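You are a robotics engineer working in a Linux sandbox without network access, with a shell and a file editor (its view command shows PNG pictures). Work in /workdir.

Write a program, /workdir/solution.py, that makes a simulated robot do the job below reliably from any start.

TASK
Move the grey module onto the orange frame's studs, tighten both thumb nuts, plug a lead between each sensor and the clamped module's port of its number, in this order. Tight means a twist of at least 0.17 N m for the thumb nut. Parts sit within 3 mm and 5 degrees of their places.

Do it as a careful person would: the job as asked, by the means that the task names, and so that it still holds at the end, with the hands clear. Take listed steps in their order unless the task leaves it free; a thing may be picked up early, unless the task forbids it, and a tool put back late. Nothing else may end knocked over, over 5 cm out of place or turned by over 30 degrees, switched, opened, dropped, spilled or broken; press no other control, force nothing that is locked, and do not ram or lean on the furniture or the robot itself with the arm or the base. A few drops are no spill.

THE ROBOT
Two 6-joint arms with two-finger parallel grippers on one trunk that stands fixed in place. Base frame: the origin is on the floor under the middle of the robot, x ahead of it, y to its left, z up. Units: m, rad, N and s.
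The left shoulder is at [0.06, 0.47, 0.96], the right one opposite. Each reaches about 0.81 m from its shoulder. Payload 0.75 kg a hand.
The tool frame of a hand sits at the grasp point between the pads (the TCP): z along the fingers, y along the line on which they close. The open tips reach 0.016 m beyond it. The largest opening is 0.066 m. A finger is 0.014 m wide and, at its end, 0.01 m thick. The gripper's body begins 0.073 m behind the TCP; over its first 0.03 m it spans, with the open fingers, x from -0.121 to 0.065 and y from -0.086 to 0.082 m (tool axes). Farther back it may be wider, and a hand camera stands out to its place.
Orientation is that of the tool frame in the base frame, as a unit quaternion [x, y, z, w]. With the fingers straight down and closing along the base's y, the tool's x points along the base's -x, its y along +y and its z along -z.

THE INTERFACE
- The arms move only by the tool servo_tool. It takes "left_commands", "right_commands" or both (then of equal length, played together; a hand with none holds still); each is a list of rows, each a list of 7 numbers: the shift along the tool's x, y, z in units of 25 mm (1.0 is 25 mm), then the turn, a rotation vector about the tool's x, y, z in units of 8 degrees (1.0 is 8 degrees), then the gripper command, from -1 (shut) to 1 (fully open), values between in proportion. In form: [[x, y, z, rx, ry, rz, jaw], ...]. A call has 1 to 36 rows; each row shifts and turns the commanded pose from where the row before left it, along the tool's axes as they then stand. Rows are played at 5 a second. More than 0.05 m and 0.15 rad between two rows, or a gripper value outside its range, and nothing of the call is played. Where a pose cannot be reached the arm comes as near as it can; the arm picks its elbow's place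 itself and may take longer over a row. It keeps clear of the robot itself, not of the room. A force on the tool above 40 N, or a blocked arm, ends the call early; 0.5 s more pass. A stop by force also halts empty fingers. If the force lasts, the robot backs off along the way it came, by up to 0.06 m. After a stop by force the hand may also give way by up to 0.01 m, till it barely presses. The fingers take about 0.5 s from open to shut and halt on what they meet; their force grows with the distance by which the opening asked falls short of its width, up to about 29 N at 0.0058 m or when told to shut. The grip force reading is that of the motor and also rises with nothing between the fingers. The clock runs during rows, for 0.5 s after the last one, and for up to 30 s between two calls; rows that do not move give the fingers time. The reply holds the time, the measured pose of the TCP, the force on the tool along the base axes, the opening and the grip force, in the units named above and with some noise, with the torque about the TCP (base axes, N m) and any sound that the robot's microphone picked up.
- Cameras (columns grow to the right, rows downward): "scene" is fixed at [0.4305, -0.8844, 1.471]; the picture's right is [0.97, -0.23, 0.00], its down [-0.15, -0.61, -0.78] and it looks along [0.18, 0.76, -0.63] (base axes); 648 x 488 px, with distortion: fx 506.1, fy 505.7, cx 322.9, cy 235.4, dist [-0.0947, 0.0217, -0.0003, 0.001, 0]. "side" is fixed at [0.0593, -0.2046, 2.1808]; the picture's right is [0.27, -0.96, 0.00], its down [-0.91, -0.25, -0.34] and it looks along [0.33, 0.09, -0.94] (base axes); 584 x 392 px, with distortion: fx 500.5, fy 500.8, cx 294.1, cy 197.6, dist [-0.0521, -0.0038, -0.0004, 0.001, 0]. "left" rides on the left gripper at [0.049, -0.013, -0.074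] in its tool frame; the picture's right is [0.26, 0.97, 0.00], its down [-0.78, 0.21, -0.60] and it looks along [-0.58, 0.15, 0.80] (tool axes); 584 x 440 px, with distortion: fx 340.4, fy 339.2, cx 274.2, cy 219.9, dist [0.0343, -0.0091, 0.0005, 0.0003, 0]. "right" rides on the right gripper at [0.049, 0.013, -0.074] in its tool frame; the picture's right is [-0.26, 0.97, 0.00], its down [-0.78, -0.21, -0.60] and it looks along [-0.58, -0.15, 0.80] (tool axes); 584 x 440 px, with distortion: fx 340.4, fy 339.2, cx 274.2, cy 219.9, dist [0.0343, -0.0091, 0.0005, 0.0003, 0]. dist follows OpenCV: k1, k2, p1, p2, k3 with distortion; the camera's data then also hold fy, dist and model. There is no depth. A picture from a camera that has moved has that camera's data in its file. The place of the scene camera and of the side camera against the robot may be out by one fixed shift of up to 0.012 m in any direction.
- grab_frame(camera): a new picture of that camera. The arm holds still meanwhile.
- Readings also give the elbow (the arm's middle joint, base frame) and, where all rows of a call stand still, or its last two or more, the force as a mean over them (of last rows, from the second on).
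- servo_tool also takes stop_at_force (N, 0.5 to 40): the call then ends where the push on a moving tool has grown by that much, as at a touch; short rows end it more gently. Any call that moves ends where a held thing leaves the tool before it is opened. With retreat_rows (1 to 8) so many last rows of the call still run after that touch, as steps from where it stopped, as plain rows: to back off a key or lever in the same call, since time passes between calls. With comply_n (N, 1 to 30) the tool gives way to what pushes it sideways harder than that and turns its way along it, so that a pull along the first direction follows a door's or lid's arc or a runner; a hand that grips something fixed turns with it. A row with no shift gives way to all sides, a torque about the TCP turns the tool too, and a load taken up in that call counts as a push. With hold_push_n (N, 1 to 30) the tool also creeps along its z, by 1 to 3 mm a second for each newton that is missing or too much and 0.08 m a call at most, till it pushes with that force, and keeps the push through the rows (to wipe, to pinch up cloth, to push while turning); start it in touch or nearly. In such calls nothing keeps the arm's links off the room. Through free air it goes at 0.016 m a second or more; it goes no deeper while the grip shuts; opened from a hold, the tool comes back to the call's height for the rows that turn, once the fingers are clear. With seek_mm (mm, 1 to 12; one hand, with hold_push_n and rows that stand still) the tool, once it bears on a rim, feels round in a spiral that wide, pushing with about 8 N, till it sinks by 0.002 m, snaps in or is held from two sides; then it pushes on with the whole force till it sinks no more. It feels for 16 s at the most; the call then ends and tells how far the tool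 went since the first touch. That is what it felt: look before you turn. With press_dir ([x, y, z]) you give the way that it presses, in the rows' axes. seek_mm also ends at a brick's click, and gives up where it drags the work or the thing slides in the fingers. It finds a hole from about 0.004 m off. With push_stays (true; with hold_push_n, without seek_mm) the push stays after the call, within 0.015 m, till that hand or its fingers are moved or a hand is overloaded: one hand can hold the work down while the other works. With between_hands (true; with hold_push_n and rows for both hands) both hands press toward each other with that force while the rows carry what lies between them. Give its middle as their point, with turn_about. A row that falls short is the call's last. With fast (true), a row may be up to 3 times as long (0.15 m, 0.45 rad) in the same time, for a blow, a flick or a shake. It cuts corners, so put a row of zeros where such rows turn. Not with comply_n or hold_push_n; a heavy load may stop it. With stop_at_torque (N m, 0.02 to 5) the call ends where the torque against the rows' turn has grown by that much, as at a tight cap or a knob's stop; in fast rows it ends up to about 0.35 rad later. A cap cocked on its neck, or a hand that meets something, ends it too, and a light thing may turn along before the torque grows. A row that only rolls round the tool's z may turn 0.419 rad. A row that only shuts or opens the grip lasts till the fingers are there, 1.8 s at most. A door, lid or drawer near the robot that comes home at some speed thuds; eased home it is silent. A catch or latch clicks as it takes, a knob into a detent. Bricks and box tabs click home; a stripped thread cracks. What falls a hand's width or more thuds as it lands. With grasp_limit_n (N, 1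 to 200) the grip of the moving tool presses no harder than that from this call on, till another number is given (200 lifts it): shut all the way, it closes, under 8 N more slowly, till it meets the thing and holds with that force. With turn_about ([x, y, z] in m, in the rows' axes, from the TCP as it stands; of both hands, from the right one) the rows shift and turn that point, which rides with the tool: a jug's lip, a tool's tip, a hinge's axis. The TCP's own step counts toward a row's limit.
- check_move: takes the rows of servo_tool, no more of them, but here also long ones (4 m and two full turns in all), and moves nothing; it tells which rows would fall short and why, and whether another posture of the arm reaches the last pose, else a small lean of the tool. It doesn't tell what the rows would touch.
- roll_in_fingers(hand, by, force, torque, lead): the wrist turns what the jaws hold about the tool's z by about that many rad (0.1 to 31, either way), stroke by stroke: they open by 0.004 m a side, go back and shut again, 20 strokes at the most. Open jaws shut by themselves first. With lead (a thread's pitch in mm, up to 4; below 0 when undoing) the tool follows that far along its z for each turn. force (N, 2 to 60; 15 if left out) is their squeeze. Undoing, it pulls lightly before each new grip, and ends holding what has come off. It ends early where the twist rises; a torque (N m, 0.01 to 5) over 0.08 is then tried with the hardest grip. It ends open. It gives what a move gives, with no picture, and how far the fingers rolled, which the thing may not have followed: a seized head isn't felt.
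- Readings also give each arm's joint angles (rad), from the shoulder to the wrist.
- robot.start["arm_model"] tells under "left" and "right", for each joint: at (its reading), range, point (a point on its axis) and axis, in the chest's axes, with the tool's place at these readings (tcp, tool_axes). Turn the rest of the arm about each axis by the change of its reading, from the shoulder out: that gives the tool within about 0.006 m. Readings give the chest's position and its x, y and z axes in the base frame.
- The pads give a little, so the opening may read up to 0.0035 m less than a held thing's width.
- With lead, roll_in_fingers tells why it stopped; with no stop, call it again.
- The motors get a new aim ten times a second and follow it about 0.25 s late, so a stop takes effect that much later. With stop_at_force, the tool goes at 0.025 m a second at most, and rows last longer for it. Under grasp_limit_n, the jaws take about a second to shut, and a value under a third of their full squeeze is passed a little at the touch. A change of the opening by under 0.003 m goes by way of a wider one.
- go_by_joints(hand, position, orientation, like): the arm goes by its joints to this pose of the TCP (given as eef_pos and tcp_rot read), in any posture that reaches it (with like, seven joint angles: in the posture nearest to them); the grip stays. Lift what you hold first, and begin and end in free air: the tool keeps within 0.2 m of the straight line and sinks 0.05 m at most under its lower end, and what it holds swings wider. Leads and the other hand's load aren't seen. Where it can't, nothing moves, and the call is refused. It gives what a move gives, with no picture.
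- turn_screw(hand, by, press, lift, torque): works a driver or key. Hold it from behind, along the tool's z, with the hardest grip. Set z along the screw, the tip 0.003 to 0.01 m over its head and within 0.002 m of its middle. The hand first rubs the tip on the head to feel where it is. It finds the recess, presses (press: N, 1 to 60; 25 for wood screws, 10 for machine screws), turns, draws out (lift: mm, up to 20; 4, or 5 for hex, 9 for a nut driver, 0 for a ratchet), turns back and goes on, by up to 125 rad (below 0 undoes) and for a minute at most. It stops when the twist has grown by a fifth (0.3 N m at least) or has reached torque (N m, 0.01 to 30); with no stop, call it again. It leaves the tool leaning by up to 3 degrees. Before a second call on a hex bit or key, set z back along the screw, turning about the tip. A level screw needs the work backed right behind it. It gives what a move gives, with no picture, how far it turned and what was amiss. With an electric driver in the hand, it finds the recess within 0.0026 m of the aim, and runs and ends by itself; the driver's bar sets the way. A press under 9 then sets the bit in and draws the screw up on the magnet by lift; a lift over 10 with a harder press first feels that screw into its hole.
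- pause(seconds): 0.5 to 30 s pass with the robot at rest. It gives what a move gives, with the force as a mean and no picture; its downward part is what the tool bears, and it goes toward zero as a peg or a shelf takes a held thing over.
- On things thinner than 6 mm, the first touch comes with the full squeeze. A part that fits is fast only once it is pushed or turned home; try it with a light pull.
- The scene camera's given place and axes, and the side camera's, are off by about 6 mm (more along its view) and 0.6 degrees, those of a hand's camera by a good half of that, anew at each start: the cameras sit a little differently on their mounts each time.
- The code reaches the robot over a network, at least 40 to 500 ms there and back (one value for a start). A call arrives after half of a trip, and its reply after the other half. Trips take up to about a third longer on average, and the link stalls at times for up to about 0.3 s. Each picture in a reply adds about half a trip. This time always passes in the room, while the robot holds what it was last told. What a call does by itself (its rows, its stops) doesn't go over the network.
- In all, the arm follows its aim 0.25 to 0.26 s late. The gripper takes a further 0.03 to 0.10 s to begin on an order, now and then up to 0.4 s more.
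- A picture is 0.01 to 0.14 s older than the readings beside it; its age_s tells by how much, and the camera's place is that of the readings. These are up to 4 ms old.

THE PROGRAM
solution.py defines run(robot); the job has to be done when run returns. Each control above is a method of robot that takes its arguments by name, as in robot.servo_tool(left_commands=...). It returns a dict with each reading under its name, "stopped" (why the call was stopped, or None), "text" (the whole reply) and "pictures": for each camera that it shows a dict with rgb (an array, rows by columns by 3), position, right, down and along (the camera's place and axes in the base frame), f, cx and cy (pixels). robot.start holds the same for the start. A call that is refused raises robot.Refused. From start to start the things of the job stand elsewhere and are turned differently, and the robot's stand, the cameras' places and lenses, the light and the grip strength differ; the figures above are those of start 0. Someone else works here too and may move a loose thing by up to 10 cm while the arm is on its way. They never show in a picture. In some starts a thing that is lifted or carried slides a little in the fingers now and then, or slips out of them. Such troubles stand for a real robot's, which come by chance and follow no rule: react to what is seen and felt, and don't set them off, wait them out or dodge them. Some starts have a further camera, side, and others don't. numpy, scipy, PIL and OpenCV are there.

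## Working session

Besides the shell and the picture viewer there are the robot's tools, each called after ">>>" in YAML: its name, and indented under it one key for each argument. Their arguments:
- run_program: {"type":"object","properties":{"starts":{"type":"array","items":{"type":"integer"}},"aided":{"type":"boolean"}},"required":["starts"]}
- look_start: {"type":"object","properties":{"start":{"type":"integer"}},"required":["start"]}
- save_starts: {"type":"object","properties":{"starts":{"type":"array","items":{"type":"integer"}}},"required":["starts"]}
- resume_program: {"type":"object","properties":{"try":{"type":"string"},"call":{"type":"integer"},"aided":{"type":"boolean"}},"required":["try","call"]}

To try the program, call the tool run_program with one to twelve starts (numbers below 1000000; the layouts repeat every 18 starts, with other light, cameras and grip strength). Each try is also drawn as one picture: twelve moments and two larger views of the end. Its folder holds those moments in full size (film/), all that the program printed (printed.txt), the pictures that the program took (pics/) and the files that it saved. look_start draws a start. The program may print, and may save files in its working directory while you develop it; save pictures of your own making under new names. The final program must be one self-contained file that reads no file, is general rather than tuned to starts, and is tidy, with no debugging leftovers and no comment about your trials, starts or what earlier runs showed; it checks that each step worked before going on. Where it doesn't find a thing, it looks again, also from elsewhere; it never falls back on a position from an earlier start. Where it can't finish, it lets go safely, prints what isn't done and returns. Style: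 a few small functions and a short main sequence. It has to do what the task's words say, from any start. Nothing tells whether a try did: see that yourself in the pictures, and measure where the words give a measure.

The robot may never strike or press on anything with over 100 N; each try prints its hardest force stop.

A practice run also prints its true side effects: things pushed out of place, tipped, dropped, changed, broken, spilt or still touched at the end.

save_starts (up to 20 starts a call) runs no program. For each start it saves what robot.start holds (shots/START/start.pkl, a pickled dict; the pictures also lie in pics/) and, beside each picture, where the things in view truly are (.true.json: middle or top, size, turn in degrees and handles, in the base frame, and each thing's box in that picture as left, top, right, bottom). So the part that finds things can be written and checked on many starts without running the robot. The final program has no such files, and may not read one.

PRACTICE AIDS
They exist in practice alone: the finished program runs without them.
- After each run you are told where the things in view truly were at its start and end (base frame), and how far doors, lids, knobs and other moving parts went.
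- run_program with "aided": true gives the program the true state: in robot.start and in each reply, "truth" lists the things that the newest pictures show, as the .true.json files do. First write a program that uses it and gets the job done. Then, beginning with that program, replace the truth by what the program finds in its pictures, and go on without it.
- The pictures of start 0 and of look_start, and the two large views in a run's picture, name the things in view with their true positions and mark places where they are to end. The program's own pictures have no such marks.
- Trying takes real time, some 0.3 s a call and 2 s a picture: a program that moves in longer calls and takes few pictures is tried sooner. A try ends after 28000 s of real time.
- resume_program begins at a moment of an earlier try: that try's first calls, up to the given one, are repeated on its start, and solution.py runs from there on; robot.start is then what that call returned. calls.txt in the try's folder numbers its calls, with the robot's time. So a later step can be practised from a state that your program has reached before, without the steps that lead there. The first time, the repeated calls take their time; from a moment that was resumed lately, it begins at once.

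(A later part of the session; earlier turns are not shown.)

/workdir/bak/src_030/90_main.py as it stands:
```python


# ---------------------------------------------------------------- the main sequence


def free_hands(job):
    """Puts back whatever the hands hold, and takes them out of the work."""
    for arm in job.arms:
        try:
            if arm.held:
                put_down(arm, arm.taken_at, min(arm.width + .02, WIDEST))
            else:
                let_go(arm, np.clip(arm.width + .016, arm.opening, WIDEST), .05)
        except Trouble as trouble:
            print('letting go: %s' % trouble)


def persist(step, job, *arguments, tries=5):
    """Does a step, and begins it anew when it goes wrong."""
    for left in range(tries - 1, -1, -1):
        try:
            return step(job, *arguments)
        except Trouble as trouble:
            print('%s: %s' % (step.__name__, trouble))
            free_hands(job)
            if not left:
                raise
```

>>> run_program:
  starts: [0,2,5,6,7,8,10,12,13,14,15,17]
  aided: true

```text
start 0: the program ran to its end; ended at 3077 s after 1050 calls; force stops 0; side effects: none; picture: runs/033_start0/film.png
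truly, at the start (base frame, m): small electronic module middle [0.513, 0.278, 0.763], turned -82.0 degrees; thumb nut middle [0.64, 0.387, 0.75], turned -145.0 degrees; thumb nut middle [0.655, 0.264, 0.75], turned -114.0 degrees; sensor lead middle [0.403, -0.426, 0.743]; lead plug middle [0.379, -0.334, 0.747], turned 178.0 degrees; lead plug middle [0.419, -0.333, 0.747], turned -179.0 degrees; sensor lead middle [0.482, -0.385, 0.743]; lead plug middle [0.478, -0.29, 0.747], turned 166.0 degrees; lead plug middle [0.517, -0.297, 0.747], turned 169.0 degrees; sensor lead middle [0.57, -0.436, 0.743]; lead plug middle [0.561, -0.341, 0.747], turned 169.0 degrees; lead plug middle [0.601, -0.346, 0.747], turned 172.0 degrees; sensor lead middle [0.672, -0.354, 0.743]; lead plug middle [0.663, -0.26, 0.747], turned 169.0 degrees; lead plug middle [0.703, -0.265, 0.747], turned 172.0 degrees
truly, at the end (base frame, m): small electronic module middle [0.59, -0.05, 0.805], turned -90.0 degrees; thumb nut middle [0.601, -0.158, 0.797], turned -110.0 degrees; thumb nut middle [0.601, 0.058, 0.797], turned -168.0 degrees; sensor lead middle [0.564, 0.019, 0.87]; lead plug middle [0.598, -0.002, 0.845], turned -148.0 degrees; lead plug middle [0.494, 0.064, 0.835], turned 115.0 degrees; sensor lead middle [0.571, -0.049, 0.863]; lead plug middle [0.495, -0.088, 0.835], turned 21.0 degrees; lead plug middle [0.598, -0.034, 0.845], turned -1.0 degrees; sensor lead middle [0.573, -0.048, 0.871]; lead plug middle [0.495, -0.013, 0.836], turned 29.0 degrees; lead plug middle [0.598, -0.066, 0.845], turned 2.0 degrees; sensor lead middle [0.57, -0.118, 0.864]; lead plug middle [0.495, -0.164, 0.835], turned 31.0 degrees; lead plug middle [0.598, -0.098, 0.845], turned 44.0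 degrees
[132] fit_nut: a part slipped out of the left hand
[1050] RESULT None 3076.8
[1050] cpu 181

start 2: the program ran to its end; ended at 2776 s after 1068 calls; force stops 0; side effects: none; picture: runs/033_start2/film.png
truly, at the start (base frame, m): small electronic module middle [0.446, 0.367, 0.763], turned -69.0 degrees; thumb nut middle [0.596, 0.462, 0.75], turned -61.0 degrees; thumb nut middle [0.646, 0.225, 0.75], turned -57.0 degrees; sensor lead middle [0.327, -0.242, 0.743]; lead plug middle [0.34, -0.148, 0.747], turned -19.0 degrees; lead plug middle [0.377, -0.162, 0.747], turned 157.0 degrees; sensor lead middle [0.453, -0.306, 0.743]; lead plug middle [0.431, -0.214, 0.747], turned 177.0 degrees; lead plug middle [0.471, -0.213, 0.747], turned 180.0 degrees; sensor lead middle [0.541, -0.314, 0.743]; lead plug middle [0.53, -0.22, 0.747], turned 170.0 degrees; lead plug middle [0.57, -0.224, 0.747], turned 173.0 degrees; sensor lead middle [0.627, -0.285, 0.743]; lead plug middle [0.607, -0.192, 0.747], turned 178.0 degrees; lead plug middle [0.647, -0.192, 0.747], turned 179.0 degrees
truly, at the end (base frame, m): small electronic module middle [0.539, 0.051, 0.805], turned -90.0 degrees; thumb nut middle [0.551, -0.058, 0.797], turned -52.0 degrees; thumb nut middle [0.551, 0.158, 0.797], turned -128.0 degrees; sensor lead middle [0.522, 0.121, 0.868]; lead plug middle [0.444, 0.164, 0.835], turned 45.0 degrees; lead plug middle [0.547, 0.098, 0.845], turned 0.0 degrees; sensor lead middle [0.527, 0.032, 0.863]; lead plug middle [0.444, 0.013, 0.835], turned 11.0 degrees; lead plug middle [0.548, 0.067, 0.845], turned 27.0 degrees; sensor lead middle [0.524, 0.053, 0.867]; lead plug middle [0.445, 0.088, 0.835], turned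 54.0 degrees; lead plug middle [0.547, 0.035, 0.845], turned 29.0 degrees; sensor lead middle [0.521, -0.018, 0.862]; lead plug middle [0.445, -0.063, 0.835], turned 32.0 degrees; lead plug middle [0.548, 0.003, 0.845], turned -1.0 degrees
[1068] RESULT None 2775.6
[1068] cpu 169

start 5: the program did not end by itself; ended at 9880 s after 4584 calls; force stops 24, the hardest at 52 N; side effects: mod lead3 a is still touched; mod lead3 is still touched; picture: runs/033_start5/film.png
truly, at the start (base frame, m): small electronic module middle [0.343, 0.288, 0.763], turned -74.0 degrees; thumb nut middle [0.572, 0.215, 0.75], turned -80.0 degrees; thumb nut middle [0.447, 0.29, 0.75], turned -2.0 degrees; sensor lead middle [0.278, -0.387, 0.743]; lead plug middle [0.259, -0.294, 0.747], turned 176.0 degrees; lead plug middle [0.299, -0.294, 0.747], turned 178.0 degrees; sensor lead middle [0.356, -0.376, 0.743]; lead plug middle [0.347, -0.281, 0.747], turned 169.0 degrees; lead plug middle [0.387, -0.286, 0.747], turned 172.0 degrees; sensor lead middle [0.446, -0.394, 0.745]; lead plug middle [0.428, -0.3, 0.747], turned -2.0 degrees; lead plug middle [0.468, -0.304, 0.748], turned -53.0 degrees; sensor lead middle [0.499, -0.379, 0.747]; lead plug middle [0.512, -0.287, 0.747], turned -21.0 degrees; lead plug middle [0.548, -0.296, 0.747], turned -20.0 degrees
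truly, at the end (base frame, m): small electronic module middle [0.44, -0.05, 0.805], turned -90.0 degrees; thumb nut middle [0.451, -0.158, 0.797], turned -125.0 degrees; thumb nut middle [0.451, 0.058, 0.797], turned 111.0 degrees; sensor lead middle [0.451, -0.008, 0.817]; lead plug middle [0.463, -0.002, 0.748], turned 113.0 degrees; lead plug middle [0.344, -0.012, 0.837], turned 142.0 degrees; sensor lead middle [0.418, 0.023, 0.885]; lead plug middle [0.345, 0.064, 0.835], turned -167.0 degrees; lead plug middle [0.448, -0.001, 0.846], turned 100.0 degrees; sensor lead middle [0.207, 0.042, 0.769]; lead plug middle [0.154, 0.101, 0.846], turned -143.0 degrees; lead plug middle [0.222, 0.035, 0.748], turned 9.0 degrees; sensor lead middle [0.29, 0.002, 0.775]; lead plug middle [0.395, 0.059, 0.794], turned 135.0 degrees; lead plug middle [0.299, 0.005, 0.748], turned -92.0 degrees; wiring chart middle [0.701, -0.411, 0.873], turned -90.0 degrees
] regroup: the right arm was held up on its way with a lead
[1543] fit_lead: the left camera does not see the plug hang still
[1567] fit_lead: the left camera does not see the plug hang still
[1591] fit_lead: the left camera does not see the plug hang still
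[1624] fit_lead: the right hand missed the plug
[1795] fit_lead: the right hand missed the plug
[1820] fit_lead: the right hand missed the plug
[1881] fit_lead: the right hand missed the plug
[1989] fit_lead: no posture suits the lead
[1992] fit_lead: no posture suits the lead
[1995] fit_lead: no posture suits the lead
[2079] fit_lead: the left camera does not see the plug hang still
[2103] fit_lead: the left camera does not see the plug hang still
[2245] fit_lead: the part does not go into its place
[2302] fit_lead: the left hand missed the cable
[2442] fit_lead: the part does not go into its place
[2596] fit_lead: the right camera does not make out the plug in its hand
[2762] fit_lead: the right camera does not make out the plug in its hand
[2773] fit_lead: the right camera does not make out the plug in its hand
[2794] fit_lead: the right camera does not make out the plug in its hand
[2959] fit_lead: the right camera does not make out the plug in its hand
[2991] fit_lead: the left camera does not see the plug hang still
[3015] fit_lead: the left camera does not see the plug hang still
[3039] fit_lead: the right arm was held up on its way with a lead
[3041] regroup: a part slipped out of the right hand
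[3219] fit_lead: the part does not go into its place
[3245] fit_lead: the left camera does not see the plug hang still
[3282] fit_lead: the right hand missed the plug
[3324] fit_lead: the left camera does not see the plug hang still
[3348] fit_lead: the left camera does not see the plug hang still
[3377] fit_lead: the right hand missed the plug
[3614] fit_lead: the left hand missed the cable
[3847] fit_lead: the right hand missed the plug
[3882] fit_lead: the plug is no longer where it was
[3919] fit_lead: the right hand missed the cable
[3939] fit_lead: the plug is no longer where it was
[3987] fit_lead: the plug is no longer where it was
[4043] fit_lead: no loose lead is to be seen
[4100] fit_lead: no loose lead is to be seen
[4159] fit_lead: no loose lead is to be seen
[4377] fit_lead: the part does not go into its place
[4443] fit_lead: no loose lead is to be seen
[4499] fit_lead: no loose lead is to be seen
[4559] fit_lead: no loose lead is to be seen
[4576] fit_lead: the right hand missed the plug

start 6: the program ran to its end; ended at 5826 s after 1958 calls; force stops 1, the hardest at 46 N; side effects: none; picture: runs/033_start6/film.png
truly, at the start (base frame, m): small electronic module middle [0.457, 0.217, 0.763], turned -71.0 degrees; thumb nut middle [0.616, 0.271, 0.75], turned 82.0 degrees; thumb nut middle [0.608, 0.127, 0.75], turned 19.0 degrees; sensor lead middle [0.366, -0.454, 0.743]; lead plug middle [0.339, -0.363, 0.747], turned -180.0 degrees; lead plug middle [0.379, -0.36, 0.747], turned -177.0 degrees; sensor lead middle [0.433, -0.475, 0.743]; lead plug middle [0.424, -0.38, 0.747], turned 169.0 degrees; lead plug middle [0.464, -0.385, 0.747], turned 172.0 degrees; sensor lead middle [0.539, -0.456, 0.743]; lead plug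 middle [0.505, -0.367, 0.747], turned -175.0 degrees; lead plug middle [0.544, -0.361, 0.747], turned -172.0 degrees; sensor lead middle [0.642, -0.391, 0.743]; lead plug middle [0.589, -0.311, 0.747], turned -163.0 degrees; lead plug middle [0.627, -0.297, 0.747], turned -160.0 degrees
truly, at the end (base frame, m): small electronic module middle [0.54, -0.1, 0.805], turned -90.0 degrees; thumb nut middle [0.551, 0.008, 0.797], turned -174.0 degrees; thumb nut middle [0.551, -0.208, 0.797], turned 36.0 degrees; sensor lead middle [0.523, -0.033, 0.863]; lead plug middle [0.445, 0.014, 0.835], turned 15.0 degrees; lead plug middle [0.548, -0.052, 0.845], turned -12.0 degrees; sensor lead middle [0.518, -0.104, 0.869]; lead plug middle [0.548, -0.083, 0.845], turned -133.0 degrees; lead plug middle [0.445, -0.138, 0.835], turned 90.0 degrees; sensor lead middle [0.538, -0.078, 0.845]; lead plug middle [0.444, -0.061, 0.836], turned 24.0 degrees; lead plug middle [0.563, -0.084, 0.838], turned -24.0 degrees; sensor lead middle [0.453, -0.415, 0.762]; lead plug middle [0.463, -0.525, 0.747], turned 130.0 degrees; lead plug middle [0.394, -0.341, 0.748], turned 32.0 degrees
[1053] fit_lead: the plug does not come out
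[1068] fit_lead: the right hand missed the plug
[1122] fit_lead: no loose lead is to be seen
[1176] fit_lead: no loose lead is to be seen
[1236] fit_lead: no loose lead is to be seen
[1293] fit_lead: no loose lead is to be seen
[1390] fit_lead: no loose lead is to be seen
[1451] fit_lead: no loose lead is to be seen
[1505] fit_lead: no loose lead is to be seen
[1559] fit_lead: no loose lead is to be seen
[1621] fit_lead: no loose lead is to be seen
[1680] fit_lead: the right hand missed the cable
[1772] fit_lead: no posture suits the lead
[1794] fit_lead: no posture suits the lead
[1816] fit_lead: no posture suits the lead
[1859] fit_lead: no posture suits the lead
[1884] fit_lead: the left hand missed the cable
[1919] fit_lead: the left hand missed the cable
[1958] RESULT no lead joins sensor and port number 3, 4 5826.2
[1958] cpu 618

start 7: the program ran to its end; ended at 2537 s after 1009 calls; force stops 1, the hardest at 40 N; side effects: none; picture: runs/033_start7/film.png
truly, at the start (base frame, m): small electronic module middle [0.385, 0.332, 0.763], turned -116.0 degrees; thumb nut middle [0.59, 0.32, 0.75], turned -73.0 degrees; thumb nut middle [0.556, 0.231, 0.75], turned -107.0 degrees; sensor lead middle [0.312, -0.293, 0.743]; lead plug middle [0.28, -0.204, 0.747], turned -176.0 degrees; lead plug middle [0.319, -0.199, 0.747], turned -173.0 degrees; sensor lead middle [0.405, -0.314, 0.743]; lead plug middle [0.384, -0.222, 0.747], turned 176.0 degrees; lead plug middle [0.424, -0.222, 0.747], turned 179.0 degrees; sensor lead middle [0.604, -0.22, 0.743]; lead plug middle [0.587, -0.127, 0.747], turned 174.0 degrees; lead plug middle [0.627, -0.128, 0.747], turned 177.0 degrees; sensor lead middle [0.727, -0.247, 0.743]; lead plug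 middle [0.672, -0.17, 0.747], turned -161.0 degrees; lead plug middle [0.709, -0.154, 0.747], turned -158.0 degrees
truly, at the end (base frame, m): small electronic module middle [0.491, -0.001, 0.805], turned -90.0 degrees; thumb nut middle [0.501, -0.108, 0.797], turned -104.0 degrees; thumb nut middle [0.501, 0.108, 0.797], turned -92.0 degrees; sensor lead middle [0.453, -0.011, 0.877]; lead plug middle [0.499, -0.017, 0.845], turned -157.0 degrees; lead plug middle [0.394, 0.037, 0.835], turned 127.0 degrees; sensor lead middle [0.471, 0.068, 0.865]; lead plug middle [0.395, 0.114, 0.835], turned 23.0 degrees; lead plug middle [0.499, 0.047, 0.845], turned 1.0 degrees; sensor lead middle [0.471, -0.001, 0.864]; lead plug middle [0.499, 0.016, 0.845], turned -148.0 degrees; lead plug middle [0.395, -0.037, 0.835], turned 142.0 degrees; sensor lead middle [0.477, -0.083, 0.865]; lead plug middle [0.395, -0.114, 0.836], turned 30.0 degrees; lead plug middle [0.499, -0.048, 0.845], turned 46.0 degrees
[53] mount_module: the module is no longer where it was
[137] fit_nut: a part slipped out of the left hand
[298] fit_nut: a part slipped out of the right hand
[792] fit_lead: no loose lead is to be seen
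[852] fit_lead: the right hand missed the plug
[1009] RESULT None 2537.2
[1009] cpu 217

start 8: the program ran to its end; ended at 2322 s after 910 calls; force stops 0; side effects: none; picture: runs/033_start8/film.png
truly, at the start (base frame, m): small electronic module middle [0.369, 0.228, 0.763], turned -71.0 degrees; thumb nut middle [0.538, 0.146, 0.75], turned -104.0 degrees; thumb nut middle [0.495, 0.216, 0.75], turned 108.0 degrees; sensor lead middle [0.331, -0.326, 0.743]; lead plug middle [0.288, -0.242, 0.747], turned -169.0 degrees; lead plug middle [0.327, -0.231, 0.747], turned -166.0 degrees; sensor lead middle [0.425, -0.466, 0.743]; lead plug middle [0.401, -0.374, 0.747], turned 178.0 degrees; lead plug middle [0.441, -0.372, 0.747], turned -179.0 degrees; sensor lead middle [0.506, -0.432, 0.743]; lead plug middle [0.479, -0.341, 0.747], turned -180.0 degrees; lead plug middle [0.519, -0.338, 0.747], turned -177.0 degrees; sensor lead middle [0.585, -0.441, 0.743]; lead plug middle [0.56, -0.35, 0.747], turned 179.0 degrees; lead plug middle [0.6, -0.348, 0.747], turned -178.0 degrees; leaflet middle [0.766, 0.144, 0.873], turned -86.0 degrees
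truly, at the end (base frame, m): small electronic module middle [0.49, -0.099, 0.805], turned -90.0 degrees; thumb nut middle [0.501, 0.008, 0.797], turned -151.0 degrees; thumb nut middle [0.501, -0.208, 0.797], turned -34.0 degrees; sensor lead middle [0.479, -0.189, 0.868]; lead plug middle [0.395, -0.214, 0.836], turned 6.0 degrees; lead plug middle [0.498, -0.147, 0.845], turned -17.0 degrees; sensor lead middle [0.465, -0.031, 0.867]; lead plug middle [0.498, -0.051, 0.845], turned -151.0 degrees; lead plug middle [0.395, 0.013, 0.835], turned 143.0 degrees; sensor lead middle [0.473, -0.095, 0.866]; lead plug middle [0.394, -0.138, 0.835], turned 31.0 degrees; lead plug middle [0.498, -0.083, 0.845], turned 15.0 degrees; sensor lead middle [0.477, -0.097, 0.87]; lead plug middle [0.395, -0.062, 0.835], turned 27.0 degrees; lead plug middle [0.498, -0.116, 0.845], turned 43.0 degrees
[315] fit_nut: a part slipped out of the right hand
[910] RESULT None 2322.2
[910] cpu 169

start 10: the program ran to its end; ended at 2125 s after 902 calls; force stops 0; side effects: none; picture: runs/033_start10/film.png
truly, at the start (base frame, m): small electronic module middle [0.379, 0.298, 0.763], turned -107.0 degrees; thumb nut middle [0.603, 0.24, 0.75], turned 53.0 degrees; thumb nut middle [0.499, 0.225, 0.75], turned 74.0 degrees; sensor lead middle [0.326, -0.344, 0.743]; lead plug middle [0.291, -0.256, 0.747], turned 10.0 degrees; lead plug middle [0.331, -0.249, 0.747], turned 10.0 degrees; sensor lead middle [0.385, -0.373, 0.743]; lead plug middle [0.369, -0.279, 0.747], turned 177.0 degrees; lead plug middle [0.409, -0.282, 0.747], turned 176.0 degrees; sensor lead middle [0.454, -0.33, 0.743]; lead plug middle [0.447, -0.235, 0.747], turned 166.0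 degrees; lead plug middle [0.487, -0.241, 0.747], turned 170.0 degrees; sensor lead middle [0.609, -0.297, 0.743]; lead plug middle [0.561, -0.215, 0.747], turned -166.0 degrees; lead plug middle [0.599, -0.202, 0.747], turned -163.0 degrees; wiring chart middle [0.751, -0.277, 0.873], turned -85.0 degrees
truly, at the end (base frame, m): small electronic module middle [0.489, 0.001, 0.805], turned -90.0 degrees; thumb nut middle [0.501, -0.108, 0.797], turned 39.0 degrees; thumb nut middle [0.501, 0.108, 0.797], turned 93.0 degrees; sensor lead middle [0.47, 0.07, 0.865]; lead plug middle [0.394, 0.114, 0.835], turned 20.0 degrees; lead plug middle [0.498, 0.049, 0.845], turned 8.0 degrees; sensor lead middle [0.47, 0.005, 0.869]; lead plug middle [0.394, -0.038, 0.835], turned 32.0 degrees; lead plug middle [0.497, 0.017, 0.845], turned -14.0 degrees; sensor lead middle [0.476, 0.0, 0.87]; lead plug middle [0.395, 0.038, 0.835], turned 22.0 degrees; lead plug middle [0.498, -0.015, 0.845], turned 0.0 degrees; sensor lead middle [0.471, -0.065, 0.866]; lead plug middle [0.395, -0.114, 0.835], turned 21.0 degrees; lead plug middle [0.498, -0.047, 0.845], turned 12.0 degrees
[504] fit_lead: a part slipped out of the right hand
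[902] RESULT None 2125.0
[902] cpu 182

start 12: the program ran to its end; ended at 6120 s after 2000 calls; force stops 3, the hardest at 43 N; side effects: mod lead3 a on the floor; picture: runs/033_start12/film.png
truly, at the start (base frame, m): small electronic module middle [0.426, 0.234, 0.763], turned -95.0 degrees; thumb nut middle [0.543, 0.313, 0.75], turned -66.0 degrees; thumb nut middle [0.672, 0.146, 0.75], turned -43.0 degrees; sensor lead middle [0.428, -0.415, 0.743]; lead plug middle [0.412, -0.321, 0.747], turned 173.0 degrees; lead plug middle [0.452, -0.323, 0.747], turned 176.0 degrees; sensor lead middle [0.516, -0.419, 0.743]; lead plug middle [0.5, -0.325, 0.747], turned 173.0 degrees; lead plug middle [0.54, -0.327, 0.747], turned 176.0 degrees; sensor lead middle [0.648, -0.275, 0.75]; lead plug middle [0.68, -0.204, 0.747], turned 166.0 degrees; lead plug middle [0.719, -0.214, 0.747], turned -14.0 degrees; sensor lead middle [0.635, -0.372, 0.743]; lead plug middle [0.626, -0.277, 0.747], turned 173.0 degrees; lead plug middle [0.665, -0.282, 0.747], turned -6.0 degrees
truly, at the end (base frame, m): small electronic module middle [0.591, -0.05, 0.805], turned -90.0 degrees; thumb nut middle [0.601, 0.058, 0.797], turned -141.0 degrees; thumb nut middle [0.601, -0.158, 0.797], turned -9.0 degrees; sensor lead middle [0.566, -0.049, 0.857]; lead plug middle [0.492, -0.088, 0.836], turned -41.0 degrees; lead plug middle [0.599, -0.034, 0.845], turned 58.0 degrees; sensor lead middle [0.57, 0.018, 0.865]; lead plug middle [0.494, 0.064, 0.835], turned 27.0 degrees; lead plug middle [0.598, -0.003, 0.845], turned 20.0 degrees; sensor lead middle [0.189, 0.202, 0.023]; lead plug middle [0.243, 0.119, 0.008], turned 68.0 degrees; lead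 plug middle [0.102, 0.153, 0.052], turned 161.0 degrees; sensor lead middle [0.561, -0.055, 0.881]; lead plug middle [0.495, -0.013, 0.836], turned 125.0 degrees; lead plug middle [0.599, -0.066, 0.845], turned 82.0 degrees
[520] fit_lead: the right hand missed the plug
[541] fit_lead: the right hand missed the plug
[562] fit_lead: the right hand missed the plug
[1016] fit_lead: no loose lead is to be seen
[1071] fit_lead: no loose lead is to be seen
[1124] fit_lead: no loose lead is to be seen
[1182] fit_lead: no loose lead is to be seen
[1237] fit_lead: no loose lead is to be seen
[1289] fit_lead: no loose lead is to be seen
[1362] fit_lead: no loose lead is to be seen
[1417] fit_lead: no loose lead is to be seen
[1469] fit_lead: no loose lead is to be seen
[1524] fit_lead: no loose lead is to be seen
[1579] fit_lead: no loose lead is to be seen
[1631] fit_lead: no loose lead is to be seen
[1703] fit_lead: no loose lead is to be seen
[1758] fit_lead: no loose lead is to be seen
[1810] fit_lead: no loose lead is to be seen
[1869] fit_lead: no loose lead is to be seen
[1924] fit_lead: no loose lead is to be seen
[1976] fit_lead: no loose lead is to be seen
[2000] RESULT no lead joins sensor and port number 4 6120.5
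[2000] cpu 653

start 13: the program ran to its end; ended at 2730 s after 1020 calls; force stops 0; side effects: none; picture: runs/033_start13/film.png
truly, at the start (base frame, m): small electronic module middle [0.478, 0.313, 0.763], turned 90.0 degrees; thumb nut middle [0.695, 0.303, 0.75], turned -142.0 degrees; thumb nut middle [0.614, 0.202, 0.75], turned -9.0 degrees; sensor lead middle [0.438, -0.277, 0.743]; lead plug middle [0.397, -0.191, 0.747], turned -171.0 degrees; lead plug middle [0.436, -0.182, 0.747], turned -168.0 degrees; sensor lead middle [0.519, -0.354, 0.743]; lead plug middle [0.487, -0.265, 0.747], turned -177.0 degrees; lead plug middle [0.527, -0.26, 0.747], turned -174.0 degrees; sensor lead middle [0.606, -0.335, 0.743]; lead plug middle [0.576, -0.245, 0.747], turned -178.0 degrees; lead plug middle [0.616, -0.241, 0.747], turned -175.0 degrees; sensor lead middle [0.673, -0.3, 0.743]; lead plug middle [0.669, -0.205, 0.747], turned 166.0 degrees; lead plug middle [0.709, -0.212, 0.747], turned 169.0 degrees
truly, at the end (base frame, m): small electronic module middle [0.589, 0.001, 0.805], turned -90.0 degrees; thumb nut middle [0.601, -0.108, 0.797], turned -90.0 degrees; thumb nut middle [0.601, 0.108, 0.797], turned -2.0 degrees; sensor lead middle [0.572, 0.075, 0.867]; lead plug middle [0.494, 0.114, 0.835], turned 67.0 degrees; lead plug middle [0.597, 0.049, 0.845], turned 39.0 degrees; sensor lead middle [0.56, -0.002, 0.86]; lead plug middle [0.492, -0.038, 0.836], turned -49.0 degrees; lead plug middle [0.597, 0.017, 0.845], turned -73.0 degrees; sensor lead middle [0.572, 0.003, 0.87]; lead plug middle [0.494, 0.038, 0.835], turned 35.0 degrees; lead plug middle [0.597, -0.016, 0.845], turned 16.0 degrees; sensor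 lead middle [0.561, -0.064, 0.859]; lead plug middle [0.493, -0.115, 0.836], turned 112.0 degrees; lead plug middle [0.598, -0.048, 0.845], turned 76.0 degrees
[1020] RESULT None 2730.2
[1020] cpu 164

start 14: the program ran to its end; ended at 2862 s after 1141 calls; force stops 0; side effects: none; picture: runs/033_start14/film.png
truly, at the start (base frame, m): small electronic module middle [0.358, 0.268, 0.763], turned -73.0 degrees; thumb nut middle [0.552, 0.16, 0.75], turned -48.0 degrees; thumb nut middle [0.481, 0.299, 0.75], turned 167.0 degrees; sensor lead middle [0.295, -0.308, 0.743]; lead plug middle [0.287, -0.214, 0.747], turned 168.0 degrees; lead plug middle [0.327, -0.219, 0.747], turned 171.0 degrees; sensor lead middle [0.42, -0.392, 0.743]; lead plug middle [0.391, -0.301, 0.747], turned -178.0 degrees; lead plug middle [0.431, -0.298, 0.747], turned -176.0 degrees; sensor lead middle [0.532, -0.407, 0.743]; lead plug middle [0.479, -0.328, 0.747], turned -162.0 degrees; lead plug middle [0.516, -0.313, 0.747], turned -159.0 degrees; sensor lead middle [0.593, -0.318, 0.743]; lead plug middle [0.57, -0.226, 0.747], turned 178.0 degrees; lead plug middle [0.61, -0.225, 0.747], turned -179.0 degrees; wiring chart middle [0.79, -0.316, 0.873], turned -72.0 degrees
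truly, at the end (base frame, m): small electronic module middle [0.49, -0.05, 0.805], turned -90.0 degrees; thumb nut middle [0.501, -0.158, 0.797], turned -13.0 degrees; thumb nut middle [0.501, 0.058, 0.797], turned 53.0 degrees; sensor lead middle [0.473, 0.02, 0.867]; lead plug middle [0.394, 0.064, 0.835], turned 41.0 degrees; lead plug middle [0.498, -0.002, 0.845], turned 5.0 degrees; sensor lead middle [0.48, -0.067, 0.868]; lead plug middle [0.395, -0.088, 0.835], turned 2.0 degrees; lead plug middle [0.498, -0.034, 0.846], turned 22.0 degrees; sensor lead middle [0.475, -0.047, 0.869]; lead plug middle [0.394, -0.012, 0.835], turned 20.0 degrees; lead plug middle [0.498, -0.065, 0.845], turned 5.0 degrees; sensor lead middle [0.464, -0.121, 0.87]; lead plug middle [0.498, -0.098, 0.845], turned 136.0 degrees; lead plug middle [0.394, -0.164, 0.835], turned 81.0 degrees
[904] fit_lead: the left hand missed the cable
[927] fit_lead: the left hand missed the cable
[950] fit_lead: the left hand missed the cable
[1003] fit_lead: the left hand missed the cable
[1141] RESULT None 2862.4
[1141] cpu 288

start 15: the program ran to its end; ended at 801 s after 276 calls; force stops 0; side effects: none; picture: runs/033_start15/film.png
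truly, at the start (base frame, m): small electronic module middle [0.424, 0.362, 0.763], turned -93.0 degrees; thumb nut middle [0.557, 0.422, 0.75], turned -46.0 degrees; thumb nut middle [0.579, 0.348, 0.75], turned 122.0 degrees; sensor lead middle [0.305, -0.236, 0.743]; lead plug middle [0.286, -0.143, 0.747], turned 175.0 degrees; lead plug middle [0.326, -0.144, 0.747], turned 178.0 degrees; sensor lead middle [0.427, -0.291, 0.743]; lead plug middle [0.392, -0.203, 0.747], turned -175.0 degrees; lead plug middle [0.432, -0.196, 0.747], turned -172.0 degrees; sensor lead middle [0.514, -0.318, 0.743]; lead plug middle [0.474, -0.232, 0.747], turned -171.0 degrees; lead plug middle [0.513, -0.224, 0.747], turned 12.0 degrees; sensor lead middle [0.551, -0.236, 0.743]; lead plug middle [0.554, -0.139, 0.747], turned 159.0 degrees; lead plug middle [0.591, -0.154, 0.747], turned 158.0 degrees
truly, at the end (base frame, m): small electronic module middle [0.49, 0.05, 0.805], turned -90.0 degrees; thumb nut middle [0.501, 0.158, 0.797], turned -90.0 degrees; thumb nut middle [0.565, 0.361, 0.752], turned 57.0 degrees; sensor lead middle [0.305, -0.236, 0.743]; lead plug middle [0.286, -0.143, 0.747], turned 175.0 degrees; lead plug middle [0.326, -0.144, 0.747], turned 178.0 degrees; sensor lead middle [0.427, -0.291, 0.743]; lead plug middle [0.392, -0.203, 0.747], turned -175.0 degrees; lead plug middle [0.432, -0.196, 0.747], turned -172.0 degrees; sensor lead middle [0.514, -0.318, 0.743]; lead plug middle [0.474, -0.232, 0.747], turned -171.0 degrees; lead plug middle [0.513, -0.224, 0.747], turned 12.0 degrees; sensor lead middle [0.551, -0.236, 0.743]; lead plug middle [0.554, -0.139, 0.747], turned 159.0 degrees; lead plug middle [0.591, -0.154, 0.747], turned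 158.0 degrees
[177] fit_nut: a part slipped out of the left hand
[195] fit_nut: the nut is no longer where it was
[214] fit_nut: the nut is no longer where it was
[232] fit_nut: the nut is no longer where it was
[251] fit_nut: the nut is no longer where it was
[268] fit_nut: the nut is no longer where it was
[276] RESULT the right nut is not tight, and the steps after it are not done 801.4
[276] cpu 98

start 17: the program ran to its end; ended at 5240 s after 1802 calls; force stops 0; side effects: none; picture: runs/033_start17/film.png
truly, at the start (base frame, m): small electronic module middle [0.444, 0.23, 0.763], turned -109.0 degrees; thumb nut middle [0.602, 0.264, 0.75], turned -66.0 degrees; thumb nut middle [0.571, 0.212, 0.75], turned -79.0 degrees; sensor lead middle [0.347, -0.421, 0.743]; lead plug middle [0.326, -0.328, 0.747], turned 177.0 degrees; lead plug middle [0.366, -0.328, 0.747], turned 180.0 degrees; sensor lead middle [0.474, -0.471, 0.743]; lead plug middle [0.451, -0.379, 0.747], turned 178.0 degrees; lead plug middle [0.491, -0.378, 0.747], turned -179.0 degrees; sensor lead middle [0.545, -0.431, 0.743]; lead plug middle [0.533, -0.337, 0.747], turned 171.0 degrees; lead plug middle [0.573, -0.34, 0.747], turned 174.0 degrees; sensor lead middle [0.689, -0.441, 0.743]; lead plug middle [0.642, -0.359, 0.747], turned 18.0 degrees; lead plug middle [0.68, -0.345, 0.747], turned 19.0 degrees
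truly, at the end (base frame, m): small electronic module middle [0.54, -0.101, 0.805], turned -90.0 degrees; thumb nut middle [0.551, -0.208, 0.797], turned -113.0 degrees; thumb nut middle [0.551, 0.008, 0.797], turned -147.0 degrees; sensor lead middle [0.52, -0.029, 0.847]; lead plug middle [0.546, -0.054, 0.846], turned -171.0 degrees; lead plug middle [0.445, 0.011, 0.842], turned 134.0 degrees; sensor lead middle [0.528, -0.107, 0.863]; lead plug middle [0.444, -0.138, 0.835], turned 10.0 degrees; lead plug middle [0.548, -0.084, 0.845], turned 47.0 degrees; sensor lead middle [0.523, -0.102, 0.867]; lead plug middle [0.444, -0.064, 0.836], turned 38.0 degrees; lead plug middle [0.548, -0.117, 0.845], turned -15.0 degrees; sensor lead middle [0.53, -0.19, 0.87]; lead plug middle [0.445, -0.214, 0.836], turned 0.0 degrees; lead plug middle [0.548, -0.148, 0.845], turned 14.0 degrees
[770] fit_lead: a part slipped out of the right hand
[1140] fit_lead: the right hand missed the plug
[1194] fit_lead: no loose lead is to be seen
[1249] fit_lead: no loose lead is to be seen
[1311] fit_lead: no loose lead is to be seen
[1366] fit_lead: no loose lead is to be seen
[1421] fit_lead: no loose lead is to be seen
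[1499] fit_lead: no loose lead is to be seen
[1553] fit_lead: no loose lead is to be seen
[1608] fit_lead: no loose lead is to be seen
[1670] fit_lead: no loose lead is to be seen
[1724] fit_lead: no loose lead is to be seen
[1775] fit_lead: the plug is no longer where it was
[1802] RESULT no lead joins sensor and port number 1 5240.3
[1802] cpu 544
```

```bash
cd /workdir; ls; wc -l src/*; cat src/90_main.py
```

```text
__pycache__
ba.py
bak
build.py
dev.py
e1.py
e10.py
e11.py
e12.py
e13.py
e14.py
e15.py
e16.py
e17.py
e2.py
e3.py
e4.py
e5.py
e6.py
e7.py
e8.py
e9.py
ed.py
geo_fing.py
geo_frame.py
geo_mod.py
harness.py
kin.py
lg.sh
lib.py
mock.py
off.py
p1.py
p2.py
p3.py
p4.py
pics
runs
shots
show.py
solution.py
src
start0
t1.py
t10.py
t11.py
t12.py
t13.py
t14.py
t15.py
t16.py
t17.py
t18.py
t19.py
t2.py
t20.py
t21.py
t22.py
t23.py
t24.py
t25.py
t26.py
t27.py
t28.py
t29.py
t3.py
t30.py
t31.py
t32.py
t33.py
t34.py
t35.py
t36.py
t37.py
t4.py
t5.py
t6.py
t7.py
t8.py
t9.py
tools.py
v
vis.py
   106 src/10_math.py
   269 src/20_arm.py
   172 src/30_see.py
   140 src/40_parts.py
   165 src/50_sight.py
   190 src/55_find.py
    79 src/60_job.py
    66 src/61_fit_in.py
   163 src/62_module.py
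   288 src/64_nuts.py
   209 src/66_leads.py
   241 src/67_pass.py
   213 src/68_plug.py
    78 src/90_main.py
  2379 total


# ---------------------------------------------------------------- the main sequence


def free_hands(job, setbacks):
    """Puts back whatever the hands hold, and takes them out of the work."""
    for arm in job.arms:
        if arm.held:
            put_down(arm, arm.taken_at, min(arm.width + .02, WIDEST))
        elif not is_parked(arm):
            let_go(arm, np.clip(arm.width + .016, arm.opening, WIDEST), .05)


def leave(job):
    """Lets go of everything and takes both arms out of the work."""
    free_hands(job, 0)
    for arm in job.arms:
        park(arm)


def persist(job, step, *arguments, recover=free_hands, tries=6):
    """Does a step, and takes it up anew when it goes wrong; tells whether it is done."""
    for setbacks in range(1, tries + 1):
        try:
            step(job, *arguments)
            return True
        except (Trouble, job.robot.Refused) as trouble:
            print('%s: %s' % (step.__name__, trouble))
            job.setbacks += 1
            film(job)  #DEV
        for _ in range(3):
            try:
                recover(job, setbacks)
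                break
            except (Trouble, job.robot.Refused) as trouble:
                print('%s: %s' % (recover.__name__, trouble))
    return False


def fit_leads(job):
    """Plugs in the four leads, checks them and does over what has come out; gives the numbers that are not done."""
    pairs = list(zip(job.sensors, apply(job.room.frame @ SEAT, PORTS)))
    for _ in range(3):
        for sensor, port in pairs:
            STEP[0] += 1  #DEV
            persist(job, fit_lead, sensor, port, recover=regroup)
        tag('final')  #DEV
        persist(job, inspect_plugs, [socket for pair in pairs for socket in pair], recover=regroup, tries=2)
        missing = [k + 1 for k, pair in enumerate(pairs) if not all(is_plugged(job, socket) for socket in pair)]
        if not missing:
            break
    return missing


def do_job(job):
    """Goes through the steps in their order; gives what is not done, or None."""
    tag('survey')  #DEV
    if not persist(job, survey, tries=3):
        return 'nothing is done, as the frame could not be measured'
    tag('module')  #DEV
    if not persist(job, mount_module):
        return 'the module is not on the studs, the nuts are not tight and no lead is plugged in'
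    job.shift = apply(job.room.frame @ SEAT, .023 * Z); say('shift', job.shift * 1000, tr(job, 'module'))  #DEV
    for arm in job.arms:
        tag('nut ' + arm.hand)  #DEV
        if not persist(job, fit_nut, arm):
            return 'the %s nut is not tight, and the steps after it are not done' % arm.hand
    if missing := fit_leads(job):
        return 'no lead joins sensor and port number ' + ', '.join(map(str, missing))
    return None


def run(robot):
    job = Job(robot)
    undone = do_job(job)
    persist(job, leave)
    print('Not finished: %s.' % undone if undone else 'The module is clamped and all four leads are plugged in.')
```

```bash
cd /workdir; cat src/68_plug.py
```

```text
# ---------------------------------------------------------------- plugging in


def is_plugged(job, socket):
    return ('plug', *socket) in job.room.boxes


def ways_in(job, grip, socket, start=(), via=(), lift=.075):
    """Courses of the right hand that take a plug's tip from the start by some points into a socket, and their costs."""
    arm, home = job.right, socket - TIP * Z
    azimuths = heading(socket - arm.shoulder) + np.arange(-60, 61, 5) * DEG
    courses = [[*start, *(shifted(facing(grip, a), tip) for tip in (*via, home + lift * Z, home))] for a in azimuths]
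    return courses, course_costs(arm, courses, PLUG_OPENING, .02, True) + .3 * np.abs(azimuths - azimuths.mean())


def sweep(arm, goal, point):
    """Wipes round a socket with the held plug's tip, to push aside a cable that lies there."""
    arm.press(arm.pose, point, 0 * Z)
    above = shifted(goal, (TIP + .002) * Z)
    arm.settle(above, point)
    arm.follow([arm.joints_for(shifted(above, .008 * way)) for way in about(2, np.arange(10) * np.pi / 4)[..., 0]], .3)


def withdraw(arm):
    """Opens a hand and takes it back and up, out of the work."""
    arm.press(arm.pose, (0, 0, 0), 0 * Z)
    arm.grip(max(arm.opening, PLUG_OPENING))
    for back, up in ((.04, .005), (.05, .05)):
        arm.follow(toward(arm, up * Z - back * arm.pose[:3, 2]), .5)


def plug_in(job, socket):
    """Pushes the plug in the right hand, which is over a socket, home till it snaps in."""
    arm, azimuth, sounds = job.right, azimuth_of(job.right.pose), job.room.sounds
    sounds[:] = [sound for sound in sounds if sound != 'snap']

    def measure():
        arm.hold = facing(held_plug(arm, arm.hold), azimuth)
        return shifted(arm.hold, socket - TIP * Z), inv(arm.hold)[:3, 3]

    def attempt(goal, point):
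        look(arm)  #DEV
        if bear_down(arm, goal, point, (0, 2, 5), 6 * MM) < 7.5 * MM:
            for force in (8, 11, 15, 19):
                if 'snap' not in sounds:
                    arm.press(goal, point, -force * Z)
                    say('push', force, (apply(arm.pose, point) - apply(goal, point)) * 1000, arm.force)  #DEV
            if 'snap' not in sounds:
                sweep(arm, goal, point)
        return 'snap' in sounds

    try:
        arm.slide(shifted(facing(arm.hold, azimuth), socket + .012 * Z))
        feel_in(arm, measure, TIP, attempt, 8)
    finally:
        if 'snap' in sounds:
            job.room.put(('plug', *socket), pose(p=socket - TIP * Z), *PLUG_BOX)
            withdraw(arm)


def unplug(job, socket):
    """Draws a plug out of its socket again with the right hand."""
    arm, box = job.right, job.room.boxes.pop(('plug', *socket))
    try:
        T = cheapest(*ways_in(job, plug_grip(0), socket))[-1]
    finally:
        job.room.boxes[('plug', *socket)] = box
    arm.grip(PLUG_OPENING)
    arm.move(shifted(T, .06 * Z - .09 * T[:3, 2]))
    arm.slide(shifted(T, -.04 * T[:3, 2]))
    arm.slide(T)
    arm.settle(T)
    arm.grip(0., grasp_limit_n=200)
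    T, grip = arm.pose, shifted(arm.pose, TIP * Z - socket)
    for force in (5, 9, 13, 18, 24):
        arm.press(shifted(T, .005 * Z), inv(grip)[:3, 3], force * Z)
        say('unplug', force, (arm.pose - T)[:3, 3] * 1000, arm.force, arm.width, plug_truth(arm.pose @ inv(grip)))  #DEV
        if (arm.pose - T)[2, 3] > TIP:
            del job.room.boxes[('plug', *socket)]
            job.room.sounds.clear()
            return own_plug(arm, grip)
    raise Trouble('the plug does not come out')


def together(job, goals):
    """Takes both hands, with a lead between them, straight to their goals, by turns."""
    for share in (1 / 3, 1 / 2, 1):
        for arm, T in zip(job.arms, goals):
            arm.slide(nudged(arm.pose, gap(T, arm.pose) * share))


def stand_back(arm):
    """A hand lets go and leaves the work to the other one."""
    if not is_parked(arm):
        withdraw(arm)
        park(arm)


def first_end(job, sensor):
    """Gets a lead to hang from the left hand, and plugs its lower end into a sensor."""
    left, right = job.arms
    if right.held:
        stand_back(left)
        hold_up(job)
        tag('pinch'); film(job)  #DEV
        pinch_cable(job, sensor)
        tag('swap')  #DEV
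        turn_down(job)
        tip = let_hang(job)
    else:
        left.slide(shifted(left.pose, high_root(job) - along(left, PLUG + STUB)))
        tip = high_root(job) - (CABLE - .025) * Z
    tag('first')  #DEV
    take_hanging(job, tip, sensor, tip)
    beside = shifted(left.pose, escort_spots(sensor)[0] - along(left, 0))
    together(job, [beside, cheapest(*ways_in(job, right.hold, sensor, [right.pose]))[1]])
    tag('sensor'); film(job)  #DEV
    plug_in(job, sensor)
    right.slide(shifted(right.pose, -.07 * Y))


def hand_over(job, sensor, port):
    """The right hand takes the free end of a lead, which is plugged into a sensor, from the left one."""
    left, spots = job.left, escort_spots(sensor)[1:]
    courses = [[left.pose, shifted(left.pose, spot - along(left, 0))] for spot in spots]
    catches = [catch_courses(job, spot, port, sensor, True) for spot in spots]
    costs = course_costs(left, courses, None, .012, True) + [costs.min() for _, costs in catches]
    course, catching = cheapest(list(zip(courses, catches)), costs)
    job.right.grip(CATCH_OPENING)
    job.right.move(cheapest(*catching)[0])
    left.slide(course[1])
    tag('second'); film(job)  #DEV
    take_hanging(job, along(left, 0), port, sensor)
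    stand_back(left)


def second_end(job, sensor, port):
    """Takes the free end of a lead to a port; it goes round the sensor, so that the cable stays clear of the hand."""
    right = job.right
    stand_back(job.left)
    tag('round')  #DEV
    high = shifted(right.pose, (sensor[2] + ORBIT[0][2] - along(right, 0)[2]) * Z)
    for T in cheapest(*ways_in(job, right.hold, port, [right.pose, high], sensor + ORBIT, ORBIT[0][2]))[1:-1]:
        right.slide(T)
    tag('port'); film(job)  #DEV
    plug_in(job, port)
    film(job)  #DEV


def is_seated(view, socket):
    """Whether a view shows a plug home in a socket; from straight above, an empty socket looks much the same."""
    home = pose(p=socket - TIP * Z)
    fits = [Fit([view], plug_edges, shifted(home, rise * Z), spread([.001, .001, .002], .015), (5, 4, 3, 3)) for rise in (0, .005)]
    fit = max(fits, key=lambda fit: fit.support)
    return between(view.T[:3, 3] - socket, Z) > .42 and fit.support > 36 and fit.share > .58 and fit.T[2, 3] - home[2, 3] < .0025


def inspect_plugs(job, sockets):
    """Looks at the plugs in these sockets, from several sides if need be, and forgets those that are not home."""
    views, free = [], [arm for arm in job.arms[::-1] if not arm.held]
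    job.room.sounds.clear()
    for socket in (socket for socket in sockets if is_plugged(job, socket)):
        for arm, turn in itertools.product(free, (-.4, .4, 0)):
            if not any(is_seated(view, socket) for view in views):
                if not arm.other.held:
                    park(arm.other)
                arm.grip(WIDEST)
                views.append(anchored(face(arm, socket + .03 * Z, .22, turn, 60 * DEG, np.pi)))
        if not any(is_seated(view, socket) for view in views):
            say('NOT SEATED', socket * 1000, plug_truth(pose(p=socket - TIP * Z)))  #DEV
            del job.room.boxes[('plug', *socket)]
    for arm in free:
        park(arm)


def fit_lead(job, sensor, port):
    """Plugs a lead in at both ends, going on from wherever it has got to."""
    left, right = job.arms
    for _ in range(9):
        if 'pop' in job.room.sounds:
            inspect_plugs(job, (sensor, port))
        plugged = [socket for socket in (sensor, port) if is_plugged(job, socket)]
        if len(plugged) == 2:
            return
        if not left.held and not right.held:
            tag('pick')  #DEV
            unplug(job, plugged[0]) if plugged else pick_lead(job)
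        elif not plugged:
            first_end(job, sensor)
        elif not right.held:
            hand_over(job, sensor, port)
        else:
            second_end(job, sensor, port)
    raise Trouble('the lead does not stay plugged in')


def regroup(job, setbacks):
    """Takes empty hands out of the way; after every third setback the lead is given up too."""
    for arm in job.arms[::-1]:
        if arm.held:
            arm.press(arm.pose, (0, 0, 0), 0 * Z)
            arm.follow(lifted(arm, job.room.frame[2, 3] + .12), .5)
        else:
            stand_back(arm)
    if setbacks % 3 == 0:
        holders = [arm for arm in job.arms if arm.held]
        if holders and sum(name[0] == 'plug' for name in job.room.boxes) % 2 == 0:
            stand_back(holders[-1].other)
            lay_down(job, holders[-1])
        for arm in job.arms:
            stand_back(arm)
```

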